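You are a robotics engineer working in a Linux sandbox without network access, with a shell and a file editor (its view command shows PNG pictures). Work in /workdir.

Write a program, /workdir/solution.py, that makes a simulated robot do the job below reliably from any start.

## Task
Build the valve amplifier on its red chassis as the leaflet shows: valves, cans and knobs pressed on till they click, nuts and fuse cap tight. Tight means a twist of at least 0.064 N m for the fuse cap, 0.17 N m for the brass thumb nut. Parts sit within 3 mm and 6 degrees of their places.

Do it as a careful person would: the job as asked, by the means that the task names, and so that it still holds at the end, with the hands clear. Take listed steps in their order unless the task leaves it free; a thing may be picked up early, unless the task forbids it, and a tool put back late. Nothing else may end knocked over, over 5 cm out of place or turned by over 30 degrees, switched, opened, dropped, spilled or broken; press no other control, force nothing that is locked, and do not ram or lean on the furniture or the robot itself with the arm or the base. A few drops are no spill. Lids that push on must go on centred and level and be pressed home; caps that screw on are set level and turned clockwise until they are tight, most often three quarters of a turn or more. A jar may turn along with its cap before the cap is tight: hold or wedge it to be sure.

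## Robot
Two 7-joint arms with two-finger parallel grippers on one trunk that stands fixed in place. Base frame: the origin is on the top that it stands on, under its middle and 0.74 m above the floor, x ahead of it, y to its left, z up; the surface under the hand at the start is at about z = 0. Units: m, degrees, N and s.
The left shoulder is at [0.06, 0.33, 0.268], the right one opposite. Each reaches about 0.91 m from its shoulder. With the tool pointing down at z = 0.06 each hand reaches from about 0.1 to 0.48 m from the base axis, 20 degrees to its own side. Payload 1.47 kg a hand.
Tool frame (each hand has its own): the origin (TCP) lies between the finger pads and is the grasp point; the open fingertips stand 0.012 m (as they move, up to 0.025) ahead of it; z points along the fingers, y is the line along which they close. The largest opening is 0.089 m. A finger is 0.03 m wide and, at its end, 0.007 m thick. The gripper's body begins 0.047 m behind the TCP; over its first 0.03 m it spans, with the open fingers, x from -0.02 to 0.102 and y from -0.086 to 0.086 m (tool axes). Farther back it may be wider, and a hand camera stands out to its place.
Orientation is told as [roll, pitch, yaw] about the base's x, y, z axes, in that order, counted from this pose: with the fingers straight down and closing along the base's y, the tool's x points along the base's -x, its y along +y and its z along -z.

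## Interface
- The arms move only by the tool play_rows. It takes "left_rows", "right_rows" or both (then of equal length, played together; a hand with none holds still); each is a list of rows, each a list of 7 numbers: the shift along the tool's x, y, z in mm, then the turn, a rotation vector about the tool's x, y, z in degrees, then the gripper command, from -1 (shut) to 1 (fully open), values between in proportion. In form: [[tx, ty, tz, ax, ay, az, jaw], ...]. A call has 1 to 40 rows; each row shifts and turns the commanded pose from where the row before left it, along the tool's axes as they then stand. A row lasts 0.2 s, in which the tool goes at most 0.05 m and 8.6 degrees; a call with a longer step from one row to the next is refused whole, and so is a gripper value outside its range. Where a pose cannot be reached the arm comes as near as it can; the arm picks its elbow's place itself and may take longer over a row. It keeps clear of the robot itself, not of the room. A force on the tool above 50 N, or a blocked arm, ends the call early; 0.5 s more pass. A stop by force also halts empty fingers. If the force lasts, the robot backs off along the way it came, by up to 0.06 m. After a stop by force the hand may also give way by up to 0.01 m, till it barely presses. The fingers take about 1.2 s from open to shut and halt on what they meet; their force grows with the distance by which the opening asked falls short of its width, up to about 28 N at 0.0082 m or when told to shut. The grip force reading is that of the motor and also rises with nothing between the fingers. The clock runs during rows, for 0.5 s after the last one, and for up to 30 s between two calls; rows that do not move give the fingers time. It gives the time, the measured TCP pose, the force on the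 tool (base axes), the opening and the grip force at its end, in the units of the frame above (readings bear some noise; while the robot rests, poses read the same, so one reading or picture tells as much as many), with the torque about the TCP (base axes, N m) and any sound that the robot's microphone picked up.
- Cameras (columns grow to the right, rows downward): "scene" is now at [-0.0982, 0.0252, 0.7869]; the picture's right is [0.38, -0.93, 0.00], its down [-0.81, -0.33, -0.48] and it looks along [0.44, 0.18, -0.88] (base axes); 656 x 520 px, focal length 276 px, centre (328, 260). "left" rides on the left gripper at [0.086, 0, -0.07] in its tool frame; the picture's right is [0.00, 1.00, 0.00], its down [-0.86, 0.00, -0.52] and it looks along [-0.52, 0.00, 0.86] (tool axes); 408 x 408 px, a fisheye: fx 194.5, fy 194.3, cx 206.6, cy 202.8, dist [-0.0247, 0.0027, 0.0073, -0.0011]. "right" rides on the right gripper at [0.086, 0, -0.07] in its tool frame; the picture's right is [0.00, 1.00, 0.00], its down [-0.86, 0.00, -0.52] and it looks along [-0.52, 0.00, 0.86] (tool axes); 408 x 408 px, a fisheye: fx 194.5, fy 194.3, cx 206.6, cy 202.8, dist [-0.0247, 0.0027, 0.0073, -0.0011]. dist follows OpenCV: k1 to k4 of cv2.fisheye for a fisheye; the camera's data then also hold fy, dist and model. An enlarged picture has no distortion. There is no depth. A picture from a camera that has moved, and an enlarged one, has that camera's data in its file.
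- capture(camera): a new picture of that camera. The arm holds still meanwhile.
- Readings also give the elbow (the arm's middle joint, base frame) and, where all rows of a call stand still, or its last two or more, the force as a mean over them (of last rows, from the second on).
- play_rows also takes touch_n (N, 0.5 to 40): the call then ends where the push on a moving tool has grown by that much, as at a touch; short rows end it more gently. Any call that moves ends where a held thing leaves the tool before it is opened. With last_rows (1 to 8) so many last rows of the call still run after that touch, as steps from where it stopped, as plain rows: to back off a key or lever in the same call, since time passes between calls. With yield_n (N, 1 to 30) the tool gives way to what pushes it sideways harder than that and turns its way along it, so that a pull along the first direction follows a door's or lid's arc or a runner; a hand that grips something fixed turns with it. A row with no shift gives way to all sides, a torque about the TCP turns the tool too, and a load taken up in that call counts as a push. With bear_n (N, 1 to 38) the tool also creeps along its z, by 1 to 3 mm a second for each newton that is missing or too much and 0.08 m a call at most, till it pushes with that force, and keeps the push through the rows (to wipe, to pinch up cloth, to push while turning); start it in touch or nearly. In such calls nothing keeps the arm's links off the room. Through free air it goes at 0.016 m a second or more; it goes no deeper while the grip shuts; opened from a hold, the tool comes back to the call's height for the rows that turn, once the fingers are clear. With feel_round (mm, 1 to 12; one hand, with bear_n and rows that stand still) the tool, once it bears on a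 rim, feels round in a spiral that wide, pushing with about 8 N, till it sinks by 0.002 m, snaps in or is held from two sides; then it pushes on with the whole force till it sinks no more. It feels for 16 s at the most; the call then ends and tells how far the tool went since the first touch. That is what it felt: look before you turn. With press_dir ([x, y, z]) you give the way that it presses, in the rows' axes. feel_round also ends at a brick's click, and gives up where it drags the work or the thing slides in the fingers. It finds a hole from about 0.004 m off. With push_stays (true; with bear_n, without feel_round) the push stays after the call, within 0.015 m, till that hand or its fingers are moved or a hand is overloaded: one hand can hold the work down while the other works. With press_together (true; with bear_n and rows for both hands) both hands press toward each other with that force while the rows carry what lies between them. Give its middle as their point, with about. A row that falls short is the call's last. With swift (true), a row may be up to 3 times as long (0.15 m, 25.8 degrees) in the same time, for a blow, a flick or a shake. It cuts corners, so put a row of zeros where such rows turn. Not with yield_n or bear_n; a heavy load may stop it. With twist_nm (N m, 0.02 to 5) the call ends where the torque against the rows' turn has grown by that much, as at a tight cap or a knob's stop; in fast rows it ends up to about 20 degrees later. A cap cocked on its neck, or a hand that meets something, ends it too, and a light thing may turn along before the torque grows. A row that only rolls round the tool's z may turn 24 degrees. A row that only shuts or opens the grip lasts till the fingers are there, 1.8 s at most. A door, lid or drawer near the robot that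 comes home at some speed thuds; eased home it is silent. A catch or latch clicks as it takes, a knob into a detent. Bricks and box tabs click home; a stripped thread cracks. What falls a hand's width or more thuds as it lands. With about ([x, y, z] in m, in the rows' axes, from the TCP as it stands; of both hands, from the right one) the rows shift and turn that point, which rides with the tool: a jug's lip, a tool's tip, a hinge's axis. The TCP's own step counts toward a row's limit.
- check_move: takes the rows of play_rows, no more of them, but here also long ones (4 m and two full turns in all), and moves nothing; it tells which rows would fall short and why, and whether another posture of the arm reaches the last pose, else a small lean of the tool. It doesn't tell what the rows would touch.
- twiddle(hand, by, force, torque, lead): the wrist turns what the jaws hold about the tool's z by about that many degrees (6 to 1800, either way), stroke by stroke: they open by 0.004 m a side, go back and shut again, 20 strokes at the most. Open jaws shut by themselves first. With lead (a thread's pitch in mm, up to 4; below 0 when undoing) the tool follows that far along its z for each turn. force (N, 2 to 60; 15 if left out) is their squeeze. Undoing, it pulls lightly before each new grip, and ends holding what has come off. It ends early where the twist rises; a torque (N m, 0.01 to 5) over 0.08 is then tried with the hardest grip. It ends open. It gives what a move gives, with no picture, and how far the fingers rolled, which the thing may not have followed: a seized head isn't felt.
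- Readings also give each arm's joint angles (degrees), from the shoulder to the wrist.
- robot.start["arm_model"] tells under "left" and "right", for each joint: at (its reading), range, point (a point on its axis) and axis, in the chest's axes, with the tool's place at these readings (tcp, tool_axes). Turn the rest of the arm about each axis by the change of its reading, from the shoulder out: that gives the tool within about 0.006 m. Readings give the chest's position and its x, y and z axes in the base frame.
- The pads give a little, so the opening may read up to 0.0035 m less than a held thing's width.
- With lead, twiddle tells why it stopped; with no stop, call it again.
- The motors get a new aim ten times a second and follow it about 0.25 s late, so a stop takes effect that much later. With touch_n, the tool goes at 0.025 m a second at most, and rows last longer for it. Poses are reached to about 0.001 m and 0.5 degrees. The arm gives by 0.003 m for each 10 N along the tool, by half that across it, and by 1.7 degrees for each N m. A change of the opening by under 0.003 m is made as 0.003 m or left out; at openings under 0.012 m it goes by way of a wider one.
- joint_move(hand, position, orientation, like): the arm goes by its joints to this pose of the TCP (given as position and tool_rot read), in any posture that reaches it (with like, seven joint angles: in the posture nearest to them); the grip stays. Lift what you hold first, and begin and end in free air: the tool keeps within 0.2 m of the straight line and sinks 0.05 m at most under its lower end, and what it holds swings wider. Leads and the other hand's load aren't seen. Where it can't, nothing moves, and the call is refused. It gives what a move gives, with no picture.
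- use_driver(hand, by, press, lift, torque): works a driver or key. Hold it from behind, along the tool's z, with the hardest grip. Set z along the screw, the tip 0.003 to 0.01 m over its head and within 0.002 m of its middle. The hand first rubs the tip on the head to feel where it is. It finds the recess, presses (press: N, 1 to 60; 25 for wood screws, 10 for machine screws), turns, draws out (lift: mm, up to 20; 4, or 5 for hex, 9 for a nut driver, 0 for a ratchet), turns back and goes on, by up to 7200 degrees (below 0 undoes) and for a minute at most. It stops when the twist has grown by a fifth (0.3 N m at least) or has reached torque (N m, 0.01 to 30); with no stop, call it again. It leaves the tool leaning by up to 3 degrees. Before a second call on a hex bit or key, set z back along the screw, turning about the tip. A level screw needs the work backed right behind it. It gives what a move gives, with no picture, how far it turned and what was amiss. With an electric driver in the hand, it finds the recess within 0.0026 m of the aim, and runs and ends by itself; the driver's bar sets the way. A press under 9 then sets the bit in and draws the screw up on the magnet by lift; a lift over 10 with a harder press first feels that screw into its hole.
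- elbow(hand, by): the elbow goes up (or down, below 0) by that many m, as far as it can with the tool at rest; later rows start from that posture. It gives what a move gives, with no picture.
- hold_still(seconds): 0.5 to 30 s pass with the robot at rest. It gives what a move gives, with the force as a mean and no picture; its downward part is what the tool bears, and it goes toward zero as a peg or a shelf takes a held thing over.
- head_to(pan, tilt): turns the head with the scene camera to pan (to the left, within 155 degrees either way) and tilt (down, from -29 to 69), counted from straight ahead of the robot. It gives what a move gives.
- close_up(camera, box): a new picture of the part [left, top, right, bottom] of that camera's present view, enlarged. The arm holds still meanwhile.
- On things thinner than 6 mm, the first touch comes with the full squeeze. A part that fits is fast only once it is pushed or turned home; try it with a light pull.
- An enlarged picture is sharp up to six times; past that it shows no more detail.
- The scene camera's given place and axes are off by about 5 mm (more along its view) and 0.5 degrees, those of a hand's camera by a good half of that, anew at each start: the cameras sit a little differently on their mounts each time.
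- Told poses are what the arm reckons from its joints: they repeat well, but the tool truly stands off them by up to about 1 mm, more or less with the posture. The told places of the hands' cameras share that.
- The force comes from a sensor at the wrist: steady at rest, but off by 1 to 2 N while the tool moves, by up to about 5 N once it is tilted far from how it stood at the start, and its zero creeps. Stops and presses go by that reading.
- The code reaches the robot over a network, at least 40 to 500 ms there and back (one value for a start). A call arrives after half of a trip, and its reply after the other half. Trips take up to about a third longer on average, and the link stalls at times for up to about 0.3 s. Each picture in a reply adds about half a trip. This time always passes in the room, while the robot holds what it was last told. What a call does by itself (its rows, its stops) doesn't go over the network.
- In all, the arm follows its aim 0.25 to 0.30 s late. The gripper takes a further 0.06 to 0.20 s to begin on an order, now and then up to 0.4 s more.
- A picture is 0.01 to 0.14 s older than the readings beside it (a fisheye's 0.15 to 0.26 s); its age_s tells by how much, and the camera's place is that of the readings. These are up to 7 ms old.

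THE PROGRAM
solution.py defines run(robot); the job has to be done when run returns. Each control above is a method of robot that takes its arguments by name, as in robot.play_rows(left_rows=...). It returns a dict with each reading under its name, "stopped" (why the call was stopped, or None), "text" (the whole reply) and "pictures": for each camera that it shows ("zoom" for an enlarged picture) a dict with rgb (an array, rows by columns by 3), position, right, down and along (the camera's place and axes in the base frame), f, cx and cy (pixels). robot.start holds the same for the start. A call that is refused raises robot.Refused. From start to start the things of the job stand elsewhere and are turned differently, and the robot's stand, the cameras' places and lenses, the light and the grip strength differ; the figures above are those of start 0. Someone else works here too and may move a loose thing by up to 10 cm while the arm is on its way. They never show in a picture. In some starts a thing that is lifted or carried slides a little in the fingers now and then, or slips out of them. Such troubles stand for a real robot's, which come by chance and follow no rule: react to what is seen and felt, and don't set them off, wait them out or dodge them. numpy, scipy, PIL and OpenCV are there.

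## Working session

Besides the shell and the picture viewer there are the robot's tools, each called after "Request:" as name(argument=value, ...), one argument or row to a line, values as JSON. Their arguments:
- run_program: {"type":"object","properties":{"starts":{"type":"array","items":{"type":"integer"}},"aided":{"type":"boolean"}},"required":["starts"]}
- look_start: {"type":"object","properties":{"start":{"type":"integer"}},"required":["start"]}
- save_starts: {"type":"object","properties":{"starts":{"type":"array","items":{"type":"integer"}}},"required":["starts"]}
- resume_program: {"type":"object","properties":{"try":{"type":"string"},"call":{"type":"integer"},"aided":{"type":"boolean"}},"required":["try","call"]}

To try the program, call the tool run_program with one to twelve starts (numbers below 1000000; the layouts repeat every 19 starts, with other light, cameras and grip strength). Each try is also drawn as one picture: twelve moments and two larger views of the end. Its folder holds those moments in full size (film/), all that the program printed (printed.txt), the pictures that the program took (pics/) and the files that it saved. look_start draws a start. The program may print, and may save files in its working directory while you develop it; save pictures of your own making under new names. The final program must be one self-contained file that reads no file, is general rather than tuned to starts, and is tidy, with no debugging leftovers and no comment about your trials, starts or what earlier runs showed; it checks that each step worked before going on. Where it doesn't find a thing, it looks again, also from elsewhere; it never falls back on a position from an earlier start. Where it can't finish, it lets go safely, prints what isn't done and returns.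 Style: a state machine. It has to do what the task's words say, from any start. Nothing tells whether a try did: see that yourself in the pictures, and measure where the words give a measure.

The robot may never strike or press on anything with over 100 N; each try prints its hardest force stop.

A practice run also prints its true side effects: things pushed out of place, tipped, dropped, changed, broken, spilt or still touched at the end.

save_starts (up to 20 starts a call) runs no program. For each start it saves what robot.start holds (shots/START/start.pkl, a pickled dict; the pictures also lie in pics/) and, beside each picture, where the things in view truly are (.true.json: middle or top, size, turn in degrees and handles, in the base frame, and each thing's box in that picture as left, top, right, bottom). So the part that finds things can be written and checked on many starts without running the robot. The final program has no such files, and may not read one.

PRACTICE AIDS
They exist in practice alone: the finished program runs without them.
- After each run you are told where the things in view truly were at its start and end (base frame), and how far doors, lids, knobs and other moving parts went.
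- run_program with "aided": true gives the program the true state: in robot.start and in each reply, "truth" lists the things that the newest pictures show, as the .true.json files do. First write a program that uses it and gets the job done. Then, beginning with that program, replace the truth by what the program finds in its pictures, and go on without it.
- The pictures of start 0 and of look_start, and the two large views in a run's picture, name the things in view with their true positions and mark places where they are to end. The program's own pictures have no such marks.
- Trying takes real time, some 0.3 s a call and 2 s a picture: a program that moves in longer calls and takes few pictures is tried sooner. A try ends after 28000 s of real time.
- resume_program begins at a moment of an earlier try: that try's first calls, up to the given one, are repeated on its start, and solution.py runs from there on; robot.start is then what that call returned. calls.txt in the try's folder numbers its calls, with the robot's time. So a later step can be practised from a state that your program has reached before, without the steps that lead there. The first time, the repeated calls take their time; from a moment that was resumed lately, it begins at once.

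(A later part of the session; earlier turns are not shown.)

```bash
cd /workdir/dev; cat src/60_plan.py; cat src/10_robot.py
```

```text
# ---------------------------------------------------------------------------------------------- planning

TIP = tip_depth(0.025)
PAD_CORNERS = np.array([[x, 0, z] for x in (-PAD_WIDTH / 2, PAD_WIDTH / 2) for z in (TIP - PAD_LENGTH, TIP)])
RELEASE = 0.010                 # how much wider than a part the fingers open to let go of it
PASSING, STANDING, LAYING = 1.5, 5, 9    # the costs of passing a part on, and of putting it down upright or otherwise;
                                         # one unit is a little less room or a poorer grip


@dataclass
class Hold:
    """How a part lies in the fingers, in tool axes. The fields may have a row for each of many holds."""
    kind: Round | Plate
    centre: np.ndarray
    axis: np.ndarray
    width: np.ndarray
    cost: np.ndarray

    def __getitem__(self, rows):
        return Hold(self.kind, *(np.asarray(values)[rows] for values in (self.centre, self.axis, self.width, self.cost)))

    def tool_pose(self, centre, axes):
        """The tool's pose that gives the part this centre and these axes."""
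        R = axes @ np.swapaxes(frame(self.axis, np.cross([0, 1, 0], self.axis) + 1e-3 * UP), -1, -2)
        return centre - (R @ self.centre[..., None])[..., 0], R

    def aimed(self, R, target):
        """The tool's pose nearest to the given axes that puts the part where the target is."""
        axis = R @ self.axis
        across = np.cross(axis, target.axis * np.sign(axis @ target.axis))
        R = rotation(unit(across) * np.degrees(np.arcsin(np.linalg.norm(across)))) @ R
        return target.centre - R @ self.centre, R

    def part(self, p, R):
        return Part(self.kind, p + R @ self.centre, R @ self.axis)

    def skin(self):
        return Part(self.kind, self.centre, self.axis).skin(0.006)

    def as_taken(self, part, p, R):
        """This hold, as it comes out when the fingers close on the part at this pose and square it up."""
        if abs(self.axis[1]) > 0.5:
            return replace(self, centre=(part.centre - p) @ R * [1, 0, 1])
        axis = unit(part.axis @ R * [1, 0, 1])
        return replace(self, centre=(part.centre - p) @ R * [1, 0, 1], axis=axis * np.sign(axis @ self.axis))

    def slipped(self, change):
        """This hold after the part slid along the tool's z and x (mm) and tipped between the pads (degrees)."""
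        along, across, tip = np.moveaxis(change[..., None], -2, 0)
        turn = Rotation.from_rotvec(tip * [0, 1, 0], degrees=True)
        pivot = self.centre + self.axis * np.clip(self.pad_span(), -self.kind.length / 2, self.kind.length / 2).mean()
        centre = self.centre + (along * UP + across * [1, 0, 0]) * MM
        return replace(self, centre=pivot + turn.apply(centre - pivot), axis=turn.apply(self.axis))

    def toll(self, change):
        """How much better a change must fit a picture to be believed. One picture tells little of depth and tilt,
        and a part slides most readily along the fingers or along itself."""
        z, x, tip = change.T
        askew = np.minimum(np.abs(x), np.abs(x * self.axis[2] - z * self.axis[0]) + 0.2 * np.abs(x))
        return 0.01 * np.hypot(x, z) + (0.02 if self.kind is GUARD else 0.08) * askew + 0.02 * np.abs(tip) + 0.09 * marked(change)

    def pad_span(self):
        """From where to where the pads reach along the part's axis."""
        along = np.sum((PAD_CORNERS - self.centre[..., None, :]) * self.axis[..., None, :], -1)
        return along.min(-1), along.max(-1)


def marked(change):
    """Whether a change in a hold is greater than the camera's own errors could make it seem."""
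    z, x, tip = change.T
    return (np.hypot(x, z) > 2.2) | (np.abs(tip) > 4)


@cache
def holds_of(kind):
    """The ways of holding a kind of part, each with a cost for how little of the pads it uses."""
    if kind is GUARD:
        along, depth, pitch = grid(np.arange(-25, 26) * 0.005, np.array([0.008, 0.006, 0.004, 0.002]), [-30, -10, 0, 10, 30])
        axes = rotation(pitch[:, None] * [0, 1, 0])[:, :, 0]
        centres = (tip_depth(2 * kind.radius) - depth)[:, None] * UP + along[:, None] * axes
        holds = Hold(kind, centres, axes, 0 * along + 2 * kind.radius, 30 * np.abs(along) + 0.004 / depth + 0.5 * (pitch != 0))
        return holds[(pitch != 0) | (np.abs(along) < 0.041)]
    reach, step = kind.length / 2, np.clip(kind.length / 12, 0.0015, 0.005)
    angle, along, beside = grid(np.radians(np.arange(0, 360, 15)), np.arange(-reach - 0.012, reach + 0.012, step),
                                np.arange(-4, 5) * (0.003 if kind.radius > 0.005 else 0.002))
    axes = np.c_[np.sin(angle), 0 * angle, -np.cos(angle)]
    centres = TIP * UP - along[:, None] * axes - beside[:, None] * np.cross([0, 1, 0], axes)
    heights = np.arange(0.25 * MM - reach, reach, 0.5 * MM)
    x, _, z = np.moveaxis(centres[:, None] + heights[:, None] * axes[:, None], -1, 0)
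    inside = np.minimum(PAD_WIDTH / 2 - np.abs(x), np.minimum(TIP - z, z - TIP + PAD_LENGTH))
    radii = kind.radius_at(heights) * (inside > 0)
    widths = 2 * radii.max(1)
    touching = (inside > 0) & (radii > widths[:, None] / 2 - 0.6 * MM)
    margin, contact = (inside * touching).max(1) + 1e-9, touching.sum(1) * 0.5 * MM + 1e-9
    off_centre = (x * touching).sum(1) * 0.5 * MM / contact
    costs = 0.5 * (0.004 / margin) ** 2 + 0.5 * (0.005 / contact) ** 2 + 0.3 * (off_centre / 0.01) ** 2 + 3 * np.abs(centres[:, 0])
    rows = (widths > 1.7 * kind.radius) & (costs < 2.5) & (z.min(1) - kind.radius * np.abs(axes[:, 0]) > -0.034)
    depths, flat = np.arange(-5, 8, 3) * MM, kind.radius_at([0.3 * MM - reach, reach - 0.3 * MM]).min()
    x, depth = grid(np.arange(-3, 4) * 0.003, depths[(depths > 0) | (flat + depths > 0.008)])
    by_the_ends = (np.c_[x, 0 * x, tip_depth(kind.length) - depth], np.tile([0.0, 1, 0], (len(x), 1)), 0 * x + kind.length,
                   1 + 50 * np.abs(x) + 80 * kind.radius * np.exp(-depth / 0.006))
    return Hold(kind, *(np.concatenate([some[rows], more]) for some, more in zip((centres, axes, widths, costs), by_the_ends)))


def attitudes(part):
    """All the axes of a part that come to the same."""
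    if part.kind is GUARD:
        return frame(np.array([part.axis, -part.axis]), part.shape.axes(part.axis)[:, 2])
    return frame(part.axis, UP + [1e-3, 0, 0]) @ rotation(np.arange(0, 360, 10.0)[:, None] * UP)


def crowding(gap, enough):
    return np.where(gap < 0.5 * MM, np.inf, 2 * np.maximum(0, 1 - gap / enough) ** 2)


def leaning(R, most=52):
    lean = angle_between(R[..., 2], -UP)
    return np.where(lean > most, np.inf, (lean / 45) ** 2)


class Planner:
    """Chooses hands, holds and poses for one step of the leaflet; without a step, for putting a part aside."""

    def __init__(self, rig, bench, mover, kind, step=None):
        self.rig, self.bench, self.mover, self.step = rig, bench, mover, step
        self.holds = holds_of(kind)
        self.tried = []     # the poses in which the part has been picked up, fitted or turned
        self.origin = None  # the part as it lay before it was first picked up
        self.leeway = 0.0   # how far the fingers may seem to cut into things, once there has been no other way
        self.untakeable = {hand: np.full(len(self.holds.cost), step is None) for hand in OTHER}
        self.fitting_costs = {hand: self.costs_of_fitting(hand) if step else self.holds.cost + np.inf for hand in OTHER}

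    def round_place(self, hand):
        """What a hand has to keep clear of at the part's place."""
        return self.mover.obstacles(hand, self.step, self.bench.seated(self.step).centre)

    def staleness(self, p, R):
        """The cost of poses that are like those already tried; half of it if the hand is turned the other way round."""
        cost = np.zeros(len(p))
        for (tried_p, tried_R), (way, toll) in itertools.product(self.tried, (([1, 1, 1], 1.5), ([-1, -1, 1], 0.75))):
            cost += toll * ((np.linalg.norm(p - tried_p, axis=1) < 0.01) & (np.abs(R * way - tried_R).max((1, 2)) < 0.3))
        return cost

    def strain(self, hand, p, R, openings, solids):
        """The cost of coming down to each pose and going up again: a long reach, joints near their limits, little room."""
        arm, cost = self.rig.arms[hand], np.full(len(p), np.inf)
        flat = [solid for solid in solids if solid.half[1] > 0.05 and solid.half[2] < 0.01]
        others = [solid for solid in solids if not any(solid is one for one in flat)]
        for opening in np.unique(openings):
            rows = np.flatnonzero(openings == opening)
            points = np.vstack([hand_points(opening), finger_points(max(opening - RELEASE, 0))])
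            gap = np.full(len(rows), 0.006)
            for out, up in ((0, 0), (0.015, 0), (0, 0.025), (0.04, 0), (0, 0.06)):
                gap = np.minimum(gap, gaps(points, p[rows] + out * upward(R[rows]) + up * UP, R[rows], others, 0.006) + self.leeway)
                rows, gap = rows[gap > 0.5 * MM], gap[gap > 0.5 * MM]
            cost[rows] = crowding(gap, 0.006) + crowding(room(points, p[rows], R[rows], flat, 0.003) + self.leeway, 0.003) / 2
        rows = np.isfinite(cost)
        q, ease = arm.solve(p[rows], R[rows])
        wrist_room = clearance(arm.forward(q)[2][:, 5], self.bench.standing()) - 0.05
        cost[rows] += shortfall(ease) + crowding(wrist_room, 0.025) + (np.linalg.norm(p[rows] - arm.foot, axis=1) / 0.7) ** 4
        return cost

    def fitting_options(self, hand, holds):
        """For each of the holds and each way round, the tool's pose with the part at its place, and the cost."""
        target = self.bench.seated(self.step)
        axes = attitudes(target)
        index, way = grid(np.arange(len(holds.cost)), np.arange(len(axes)))
        p, R = holds[index].tool_pose(target.centre, axes[way])
        cost = 2 * np.sqrt(leaning(R))
        rows = np.flatnonzero(np.isfinite(cost))
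        cost[rows] += self.strain(hand, p[rows], R[rows], holds.width[index[rows]] + RELEASE, self.round_place(hand))
        return p, R, cost

    def costs_of_fitting(self, hand):
        """The cost of fitting the part from each hold; only those that are square to the pads are gone into."""
        holds = self.holds
        beside = np.abs(np.cross(holds.centre - TIP * UP, holds.axis)[:, 1])
        upright = holds.axis[:, 2] < -0.99
        likely = np.where(upright, np.isin(np.rint(beside / MM), (0, 6)), (beside < 0.004) & (holds.axis[:, 2] < -0.7))
        rows = np.flatnonzero(np.abs(holds.axis[:, 2]) < 0.01 if holds.kind is GUARD else likely & (holds.cost < 1.5))
        costs = np.full(len(holds.cost), np.inf)
        costs[rows] = self.fitting_options(hand, holds[rows])[2].reshape(len(rows), -1).min(1)
        return costs + holds.cost

    def rule_out(self, hand, hold):
        """Remembers that the hand could not get to the place with a hold at this angle."""
        self.fitting_costs[hand][angle_between(self.holds.axis, hold.axis) < 8] = np.inf

    def rule_out_passing(self, hand, hold):
        """Remembers that the other hand found no way to take the part over at the angle that seemed best."""
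        best = self.passing_costs(hand, hold[None]).argmin()
        self.untakeable[OTHER[hand]] |= angle_between(self.holds.axis, self.holds.axis[best]) < 8

    def fittings(self, hand, hold):
        """The cost of fitting the part as the hand holds it, and the poses in which to try it, the best first."""
        if np.isinf(self.fitting_costs[hand][angle_between(self.holds.axis, hold.axis) < 8]).all():
            return np.inf, []
        p, R, cost = self.fitting_options(hand, hold[None])
        cost += angle_between(R[:, :, 0], self.rig.pose(hand)[1][:, 0]) / 1500
        hover = p + self.step.hover * UP
        cost += 0.8 * self.bench.hides(hover + R @ hold.centre, hover + R @ self.rig.cameras[hand].place)
        best = best_of(cost, p, R, lambda rows: self.staleness(p[rows], R[rows]))
        return cost.min(), [(p[i], R[i]) for i, _ in itertools.islice(best, 8)]

    def has_room(self, hand, hold, pose):
        openings = np.array([hold.width + RELEASE])
        return np.isfinite(self.strain(hand, *stacked([pose]), openings, self.round_place(hand))[0])

    def putting_costs(self, holds):
        """The cost of putting the part down from each hold, and of fitting it from the best hold after that."""
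        best = min(10, *(costs.min() for costs in self.fitting_costs.values()))
        return holds.cost + best + np.where(holds.axis[..., 2] < -0.6, STANDING, LAYING)

    def onward_costs(self, hand):
        """For each hold, the cost of fitting the part from it or of putting it down for a better one."""
        return np.minimum(self.fitting_costs[hand], self.putting_costs(self.holds))

    def passing_costs(self, hand, holds):
        """For each of the hand's holds and each of the other hand's, the cost of passing the part on, and of what follows."""
        space = self.holds.pad_span()[0] - holds.pad_span()[1][:, None]
        cost = self.holds.cost + self.onward_costs(OTHER[hand]) + np.clip(0.006 - space, 0, None) * 60
        cost[:, self.untakeable[OTHER[hand]] | (self.holds.axis[:, 2] > -0.6)] = np.inf
        awkward = PASSING + 0.4 * (holds.axis[:, :1] > 0.5)
        return np.where((space > 0) & (holds.axis[:, 2:] > -0.15) & (np.abs(holds.axis[:, 1:2]) < 0.5), cost + awkward, np.inf)

    def picks(self, part):
        """Yields ways to pick the part up, as (hand, hold, opening, pose), the best with what follows first."""
        holds, axes = self.holds, attitudes(part)
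        index, way = grid(np.arange(len(holds.cost)), np.arange(len(axes)))
        p, R = holds[index].tool_pose(part.centre, axes[way])
        rows = np.isfinite(leaning(R)) & (placed(PAD_CORNERS, p, R)[..., 2].min(1) > -0.01)
        index, p, R = index[rows], p[rows], R[rows]
        _, first, alike = np.unique(R.round(3).reshape(-1, 9) + 0, axis=0, return_index=True, return_inverse=True)
        cost = holds.cost[index] + 0.7 * leaning(R) + self.staleness(p, R)
        options = []
        for hand, arm in self.rig.arms.items():
            onward = np.minimum(self.onward_costs(hand), self.passing_costs(hand, holds).min(1))
            in_reach = arm.solve(np.tile(part.centre, (len(first), 1)), R[first])[1][alike] > -10
            onward += 0.4 * (hand != nearer_hand(part.centre))
            for play, toll in ((0.016, 0), (0.008, 0.3)):
                options.append((np.full(len(p), hand), np.minimum(holds.width[index] + play, FULL_OPENING), index, p, R,
                                np.where(in_reach, cost + onward[index] + toll, np.inf)))
        hands, openings, index, p, R, cost = map(np.concatenate, zip(*options))
        solids = {hand: self.mover.obstacles(hand, part, part.centre) for hand in OTHER}

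        def strain(rows):
            extra = np.zeros(len(rows))
            for hand in np.unique(hands[rows]):
                own = rows[hands[rows] == hand]
                extra[hands[rows] == hand] = self.strain(hand, p[own], R[own], openings[own], solids[hand])
< truncated lines 251-303 >
... 0.02))
        spots = np.c_[x, y, 0 * x]
        mats = [board.solids()[0] for board in self.bench.boards.values() if board.kind is not LEAD_BOARD]
        from_edges = np.array([replace(mat, half=mat.half + UP).distance(spots) for mat in mats] + [x + 1])
        spots[:, 2] = BOARD * (from_edges.min(0) < 0)
        others = [solid for solid in solids if not any(np.array_equal(solid.centre, mat.centre) for mat in mats)]
        free = np.minimum(clearance(spots + 0.004 * UP, others), np.abs(from_edges).min(0)) - np.hypot(kind.length / 2, kind.radius)
        worth = np.where(free > 0.015, np.minimum(free, 0.05) * 40, -np.inf)
        for who, arm in self.rig.arms.items():
            ease = arm.solve(spots, pointing_down(bearing(spots - arm.foot)))[1]
            worth -= np.minimum(shortfall(ease / 2), 5 + 9 * (who == hand)) + (np.linalg.norm(spots - arm.foot, axis=1) / 0.6) ** 4
            worth -= 15 * np.maximum(0, 0.27 - np.linalg.norm(spots - arm.foot, axis=1))
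        rests = [(UP, 0), (-UP, 4)] * (kind is not GUARD) + [(heading(way), 3) for way in np.arange(0, 360, 45.0)]
        places = [(Part(kind, spots[spot] - kind.underside(axis[None])[..., 2].min() * UP, axis), toll - worth[spot])
                  for spot, (axis, toll) in itertools.product(np.argsort(-worth)[:40:4], rests)]
        options = []
        for part, toll in [*places, (self.origin, 12)]:
            p, R = hold.tool_pose(part.centre, attitudes(part))
            options.append((p, R, toll + leaning(R, 60) + self.staleness(p, R)))
        p, R, cost = map(np.concatenate, zip(*options))
        openings = np.full(len(p), min(hold.width + RELEASE, FULL_OPENING))
        for i, _ in best_of(cost, p, R, lambda rows: self.strain(hand, p[rows] + 0.002 * UP, R[rows], openings[rows], solids)):
            yield p[i], R[i]

    def strokes(self):
        """Yields (hand, hold, first pose, angle) of the longest turns that a hand can give the screwed part, the best first."""
        part = self.bench.seated(self.step)
        part.centre -= self.step.thread * MM * UP
        axes = frame(UP, heading(np.arange(0, -720, -5.0)))
        options = []
        for hand, lean in itertools.product(OTHER, range(-75, 76, 15)):
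            axis = rotation([0, lean, 0]) @ -UP
            hold = Hold(part.kind, TIP * UP - (part.kind.length / 2 - 0.0085) * axis, axis, 2 * part.kind.radius, 0)
            p, R = hold.tool_pose(part.centre, axes)
            openings = np.full(72, hold.width + RELEASE)
            strain = np.tile(self.strain(hand, p[:72], R[:72], openings, self.round_place(hand)), 2) + self.staleness(p, R)
            for first, count in itertools.product(range(72), (3, 4, 6, 8, 10, 12, 16, 20, 24, 30, 36, 44, 52, 60)):
                cost = strain[first:first + count + 1].max() + 6 / np.sqrt(count) + abs(lean) / 22
                options += [(cost, (hand, lean), first, count, hold, (p[first], R[first]))] if np.isfinite(cost) else []
        tried = []
        for _, way, first, count, hold, pose in sorted(options, key=lambda option: option[0]):
            alike = [(start - first) % 72 + span <= count for other, start, span in tried if other == way]
            if len(alike) < 3 and not any(alike):
                tried.append((way, first, count))
                yield way[0], hold, pose, 5.0 * count
# ---------------------------------------------------------------------------------------------- the robot

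FULL_OPENING = 0.0887
PAD_WIDTH, PAD_LENGTH = 0.030, 0.037
MAST = rod([0, 0, 0], [-0.03, 0, 0.7], 0.055)
PARK = {"left": (45, 0.45, 0.28), "right": (-20, 0.36, 0.28)}   # bearing and distance from the shoulder, height


def tip_depth(opening):
    """How far the fingertips stand ahead of the TCP; the fingers swing on 55 mm links."""
    return np.sqrt(0.055 ** 2 - (opening / 2 - 0.009) ** 2) - 0.0299


def pointing_down(camera_bearing):
    return frame(-UP, heading(camera_bearing))


def finger_points(opening):
    """The skin of both fingers and their links, in tool axes."""
    inner, tip = opening / 2 / MM, tip_depth(opening) / MM
    pieces = [box([0, inner + 3.5, tip - 18.5], [30, 7, 37]).surface(5),
              box([0, inner + 10, tip - 25], [15, 6, 32]).surface(7),
              box([0, inner + 11, tip - 52], [30, 14, 30]).surface(10)]
    elbow = min(inner + 52, 86)
    for a, b in (((inner + 15, tip - 40), (elbow, tip - 66)), ((elbow, tip - 68), (50, tip - 92))):
        pieces += [np.linspace([x, *a], [x, *b], 10) for x in (-8, 0, 8)]
    finger = np.vstack(pieces) * MM
    return np.vstack([finger, finger * [1, -1, 1]])


def body_points():
    """The skin of the gripper's body, its camera and the wrist, in tool axes."""
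    pieces = []
    for z in np.arange(-46, -151, -8):
        share = (-46 - z) / 104
        ring = heading(np.arange(0, 360, 10.0))
        ring = np.sign(ring) * np.abs(ring) ** (0.5 + 0.4 * share)
        pieces.append(ring * [28 + 9 * share, 51 - 7 * share ** 3, 0] + [4 - 4 * share, 0, z])
    pieces += [pieces[0] * [scale, scale, 1] for scale in (0.35, 0.7)]
    pieces += [rod([0, 0, -165], [0, 0, -285], 52).surface(16),
               box([-45, 0, -101], [26, 36, 38]).surface(9),
               Solid(np.array([89.0, 0, -82]), rotation([0, -31, 0]), np.array([14.0, 14, 12])).surface(8),
               rod([33, 0, -120], [80, 0, -90], 6).surface(9)]
    return np.vstack(pieces) * MM


BODY_POINTS = body_points()


@cache
def hand_points(opening):
    return np.vstack([finger_points(opening), BODY_POINTS])


class Arm:
    """Kinematics of one arm, from the robot's own description of it."""

    def __init__(self, model, chest, chest_axes):
        chest_axes = np.array(chest_axes)
        self.at = np.array(model["at"])
        self.low, self.high = np.array(model["range"]).T
        self.points = np.array(model["point"]) @ chest_axes + chest
        self.axes = unit(np.array(model["axis"]) @ chest_axes)
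        self.tcp = np.array(model["tcp"]) @ chest_axes + chest
        tool = np.array(model["tool_axes"]) @ chest_axes
        self.tool = frame(tool[2], tool[0])
        self.shoulder = self.points[1]
        self.foot = self.shoulder * [1, 1, 0]

    def forward(self, q):
        """For rows of joint angles: the tool's position and axes, and each joint's point and axis."""
        turn, shift = np.tile(np.eye(3), (len(q), 1, 1)), np.zeros((len(q), 3))
        points, axes = [], []
        for j in range(7):
            points.append(turn @ self.points[j] + shift)
            axes.append(turn @ self.axes[j])
            turn = turn @ rotation(self.axes[j] * (q[:, j, None] - self.at[j]))
            shift = points[-1] - turn @ self.points[j]
        return turn @ self.tcp + shift, turn @ self.tool, np.stack(points, 1), np.stack(axes, 1)

    def solve(self, p, R):
        """For rows of poses: the elbow-up joint angles, and their ease (degrees left to the nearest limit)."""
        wrist = p - 0.27 * R[:, :, 2] - self.shoulder
        span = np.linalg.norm(wrist, axis=1)
        q = np.zeros((len(p), 7))
        q[:, 0] = np.sign(self.axes[0, 2]) * bearing(wrist)
        q[:, 1] = np.interp(span, [0.2, 0.45, 0.68], [-45, 0, 50])
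        q[:, 3] = np.interp(span, [0.2, 0.45, 0.68], [160, 110, 35])
        q[:, 5] = 180 - q[:, 3] - q[:, 1]
        roll = np.einsum("ni,nij->nj", R[:, :, 0], self.forward(q)[1])
        q[:, 6] = bearing(roll) * np.sign(self.axes[6] @ self.tool[:, 2])
        free = [0, 1, 3, 4, 5, 6]
        for _ in range(16):
            at, turn, points, axes = self.forward(q)
            miss = np.c_[p - at, 0.2 * np.radians(rotation_vector(R @ np.swapaxes(turn, 1, 2)))]
            J = np.concatenate([np.cross(axes, at[:, None] - points), 0.2 * axes], 2)[:, free]
            step = np.degrees(np.linalg.solve(J @ np.swapaxes(J, 1, 2) + 1e-4 * np.eye(6), J @ miss[..., None]))
            q[:, free] += step[..., 0] / np.maximum(1, np.abs(step).max(1) / 25)
        q[:, 6] = wrap(q[:, 6])
        low = np.maximum(self.low, [-110, -100, -90, 30, -140, 5, -160])
        high = np.minimum(self.high, [110, 100, 90, 180, 140, 170, 160])
        past_mast = MAST.distance(np.linspace(points[:, 3], points[:, 6], 6)).min(0) - 0.05
        ease = np.minimum(np.minimum(q - low, high - q).min(1), 500 * past_mast)
        return q, np.where(np.linalg.norm(miss, axis=1) < 0.0005, ease, -180)

    def column(self):
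        return rod(self.foot, self.shoulder + 0.06 * UP, 0.072)

    def links(self, q):
        """The moving links at these joint angles, with the berth that the controller gives them."""
        tcp, _, points, axes = (a[0] for a in self.forward(np.array([q])))
        housing = rod(self.shoulder, self.shoulder + 0.135 * np.sign(self.axes[0, 2]) * axes[1], 0.066)
        return [housing] + [rod(a, b, 0.07) for a, b in itertools.pairwise([*points[[1, 3, 4, 6]], tcp])]


class Rig:
    """The robot's controls, told in poses of the base frame. All moves start from the measured pose."""

    def __init__(self, robot):
        self.robot = robot
        self.reading = start = robot.start
        self.arms = {hand: Arm(start["arm_model"][hand], start["chest position"], start["chest axes"])
                     for hand in OTHER}
        self.jaws = {hand: self.opening(hand) for hand in OTHER}
        self.clicked = False   # set whenever a click is heard
        self.cameras = {hand: Camera(start["pictures"][hand], *self.pose(hand)) for hand in OTHER}

    def pose(self, hand):
        turn = Rotation.from_euler("xyz", self.reading[hand + "_tool_rot"], degrees=True).as_matrix()
        return np.array(self.reading[hand + "_position"]), turn * [-1, 1, -1]

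    def opening(self, hand):
        return self.reading[hand + "_grip_width"]

    def force(self, hand):
        return np.array(self.reading[hand + "_ft_force"])

    def torque(self, hand):
        return np.array(self.reading[hand + "_wrist_torque"])

    def joints(self, hand):
        return np.array(self.reading[hand + "_joint angles"])

    def call(self, name, **arguments):
        try:
            reply = getattr(self.robot, name)(**arguments)
        except self.robot.Refused as refusal:
            raise Setback(f"{name} was refused: {refusal}") from refusal
        if "left_position" in reply:
            self.reading = reply
            self.clicked |= "snap" in reply["text"]
        return reply

    def row(self, hand, shift=(0, 0, 0), turn=(0, 0, 0)):
        jaw = np.clip(2 * self.jaws[hand] / FULL_OPENING - 1, -1, 1)
        return [float(v) for v in (*np.divide(shift, MM), *turn, jaw)]

    def rows(self, hand, poses):
        return [self.row(hand, (p1 - p0) @ R0, rotation_vector(R0.T @ R1))
                for (p0, R0), (p1, R1) in itertools.pairwise([self.pose(hand), *poses])]

    def play(self, hand, rows, **options):
        """Plays the rows; tells why they were stopped, if they were."""
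        for first in range(0, len(rows), 40):
            if self.call("play_rows", **{hand + "_rows": rows[first:first + 40]}, **options)["stopped"]:
                break
        return self.reading["stopped"]

    def follow(self, hand, poses, **options):
        return self.play(hand, self.rows(hand, poses), **options)

    def reaches(self, hand, poses):
        """Asks the controller whether the hand can go through these poses without meeting the robot."""
        keep = np.unique(np.linspace(len(poses) - 1, 0, min(len(poses), 40)).round().astype(int))
        return "fall short" not in self.call("check_move", **{hand + "_rows": self.rows(hand, [poses[i] for i in keep])})["text"]

    def move_by_joints(self, hand, pose, posture):
        turn = Rotation.from_matrix(pose[1] * [-1, 1, -1]).as_euler("xyz", degrees=True)
        self.call("joint_move", hand=hand, position=pose[0].tolist(), orientation=turn.tolist(), like=posture.tolist())

    def move(self, hand, p, R=None, step=0.03, **options):
        """Goes in a straight line; tells why it was stopped, if it was."""
        start = self.pose(hand)
        return self.follow(hand, line(start, (p, start[1] if R is None else R), step, 8), **options)

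    def shift(self, hand, by, **options):
        return self.move(hand, self.pose(hand)[0] + by, **options)

    def grip(self, hand, opening):
        self.jaws[hand] = opening
        self.play(hand, [self.row(hand)])
        return self.opening(hand)

    def photograph(self, hand, points):
        """An enlarged picture that takes in the points."""
        camera = self.cameras[hand]
        return self.call("close_up", camera=hand, box=camera.box_round(points, *self.pose(hand)))["pictures"]["zoom"]


def line(start, end, step, turn):
    """Poses from one to another in steps of at most the given length and angle."""
    (p0, R0), (p1, R1) = start, end
    vector = rotation_vector(R1 @ R0.T)
    count = int(max(np.linalg.norm(p1 - p0) / step, np.linalg.norm(vector) / turn)) + 1
    return [(p0 + (p1 - p0) * k / count, rotation(vector * k / count) @ R0) for k in range(1, count + 1)]


class Camera:
    """A hand camera: its fisheye lens, its told place on the tool, the error found in that place,
    and the tones in which it sees the bench top."""

    def __init__(self, picture, p, R):
        self.lens = np.array([[picture["f"], 0, picture["cx"]], [0, picture["fy"], picture["cy"]], [0, 0, 1]])
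        self.distortion = np.array(picture["dist"], float)
        self.size = picture["rgb"].shape[0]
        self.place = (picture["position"] - p) @ R
        self.axes = R.T @ picture_axes(picture)
        self.error = np.zeros(6)
        self.wood = np.array([5.05, 0.43, 0.0])

    def box_round(self, points, p, R):
        rays = ((points - p) @ R - self.place) @ self.axes
        rays[:, 2] = np.maximum(rays[:, 2], 0.01)
        pixels = cv2.fisheye.projectPoints(rays[None], np.zeros(3), np.zeros(3), self.lens, self.distortion)[0][0]
        pixels = np.clip(pixels, 0, self.size)
        half = max(np.ptp(pixels, axis=0).max(), self.size / 6) / 2
        middle = np.clip((pixels.min(0) + pixels.max(0)) / 2, half, self.size - half)
        return [float(v) for v in np.clip([*(middle - half), *(middle + half)], 0, self.size)]


def picture_axes(picture):
    return frame(picture["along"], picture["right"])


def true_place(picture, error):
    axes = picture_axes(picture)
    return picture["position"] + axes @ error[:3], axes @ rotation(error[3:])


def project(picture, error, points):
    eye, axes = true_place(picture, error)
    rays = (points - eye) @ axes
    return picture["f"] * rays[..., :2] / np.maximum(rays[..., 2:], 1e-3) + [picture["cx"] - 0.5, picture["cy"] - 0.5]


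def on_level(picture, error, pixel, z):
    """Where the ray through a pixel meets the given height."""
    eye, axes = true_place(picture, error)
    ray = axes @ np.r_[(pixel - [picture["cx"] - 0.5, picture["cy"] - 0.5]) / picture["f"], 1]
    return eye + ray * (z - eye[2]) / ray[2]
```

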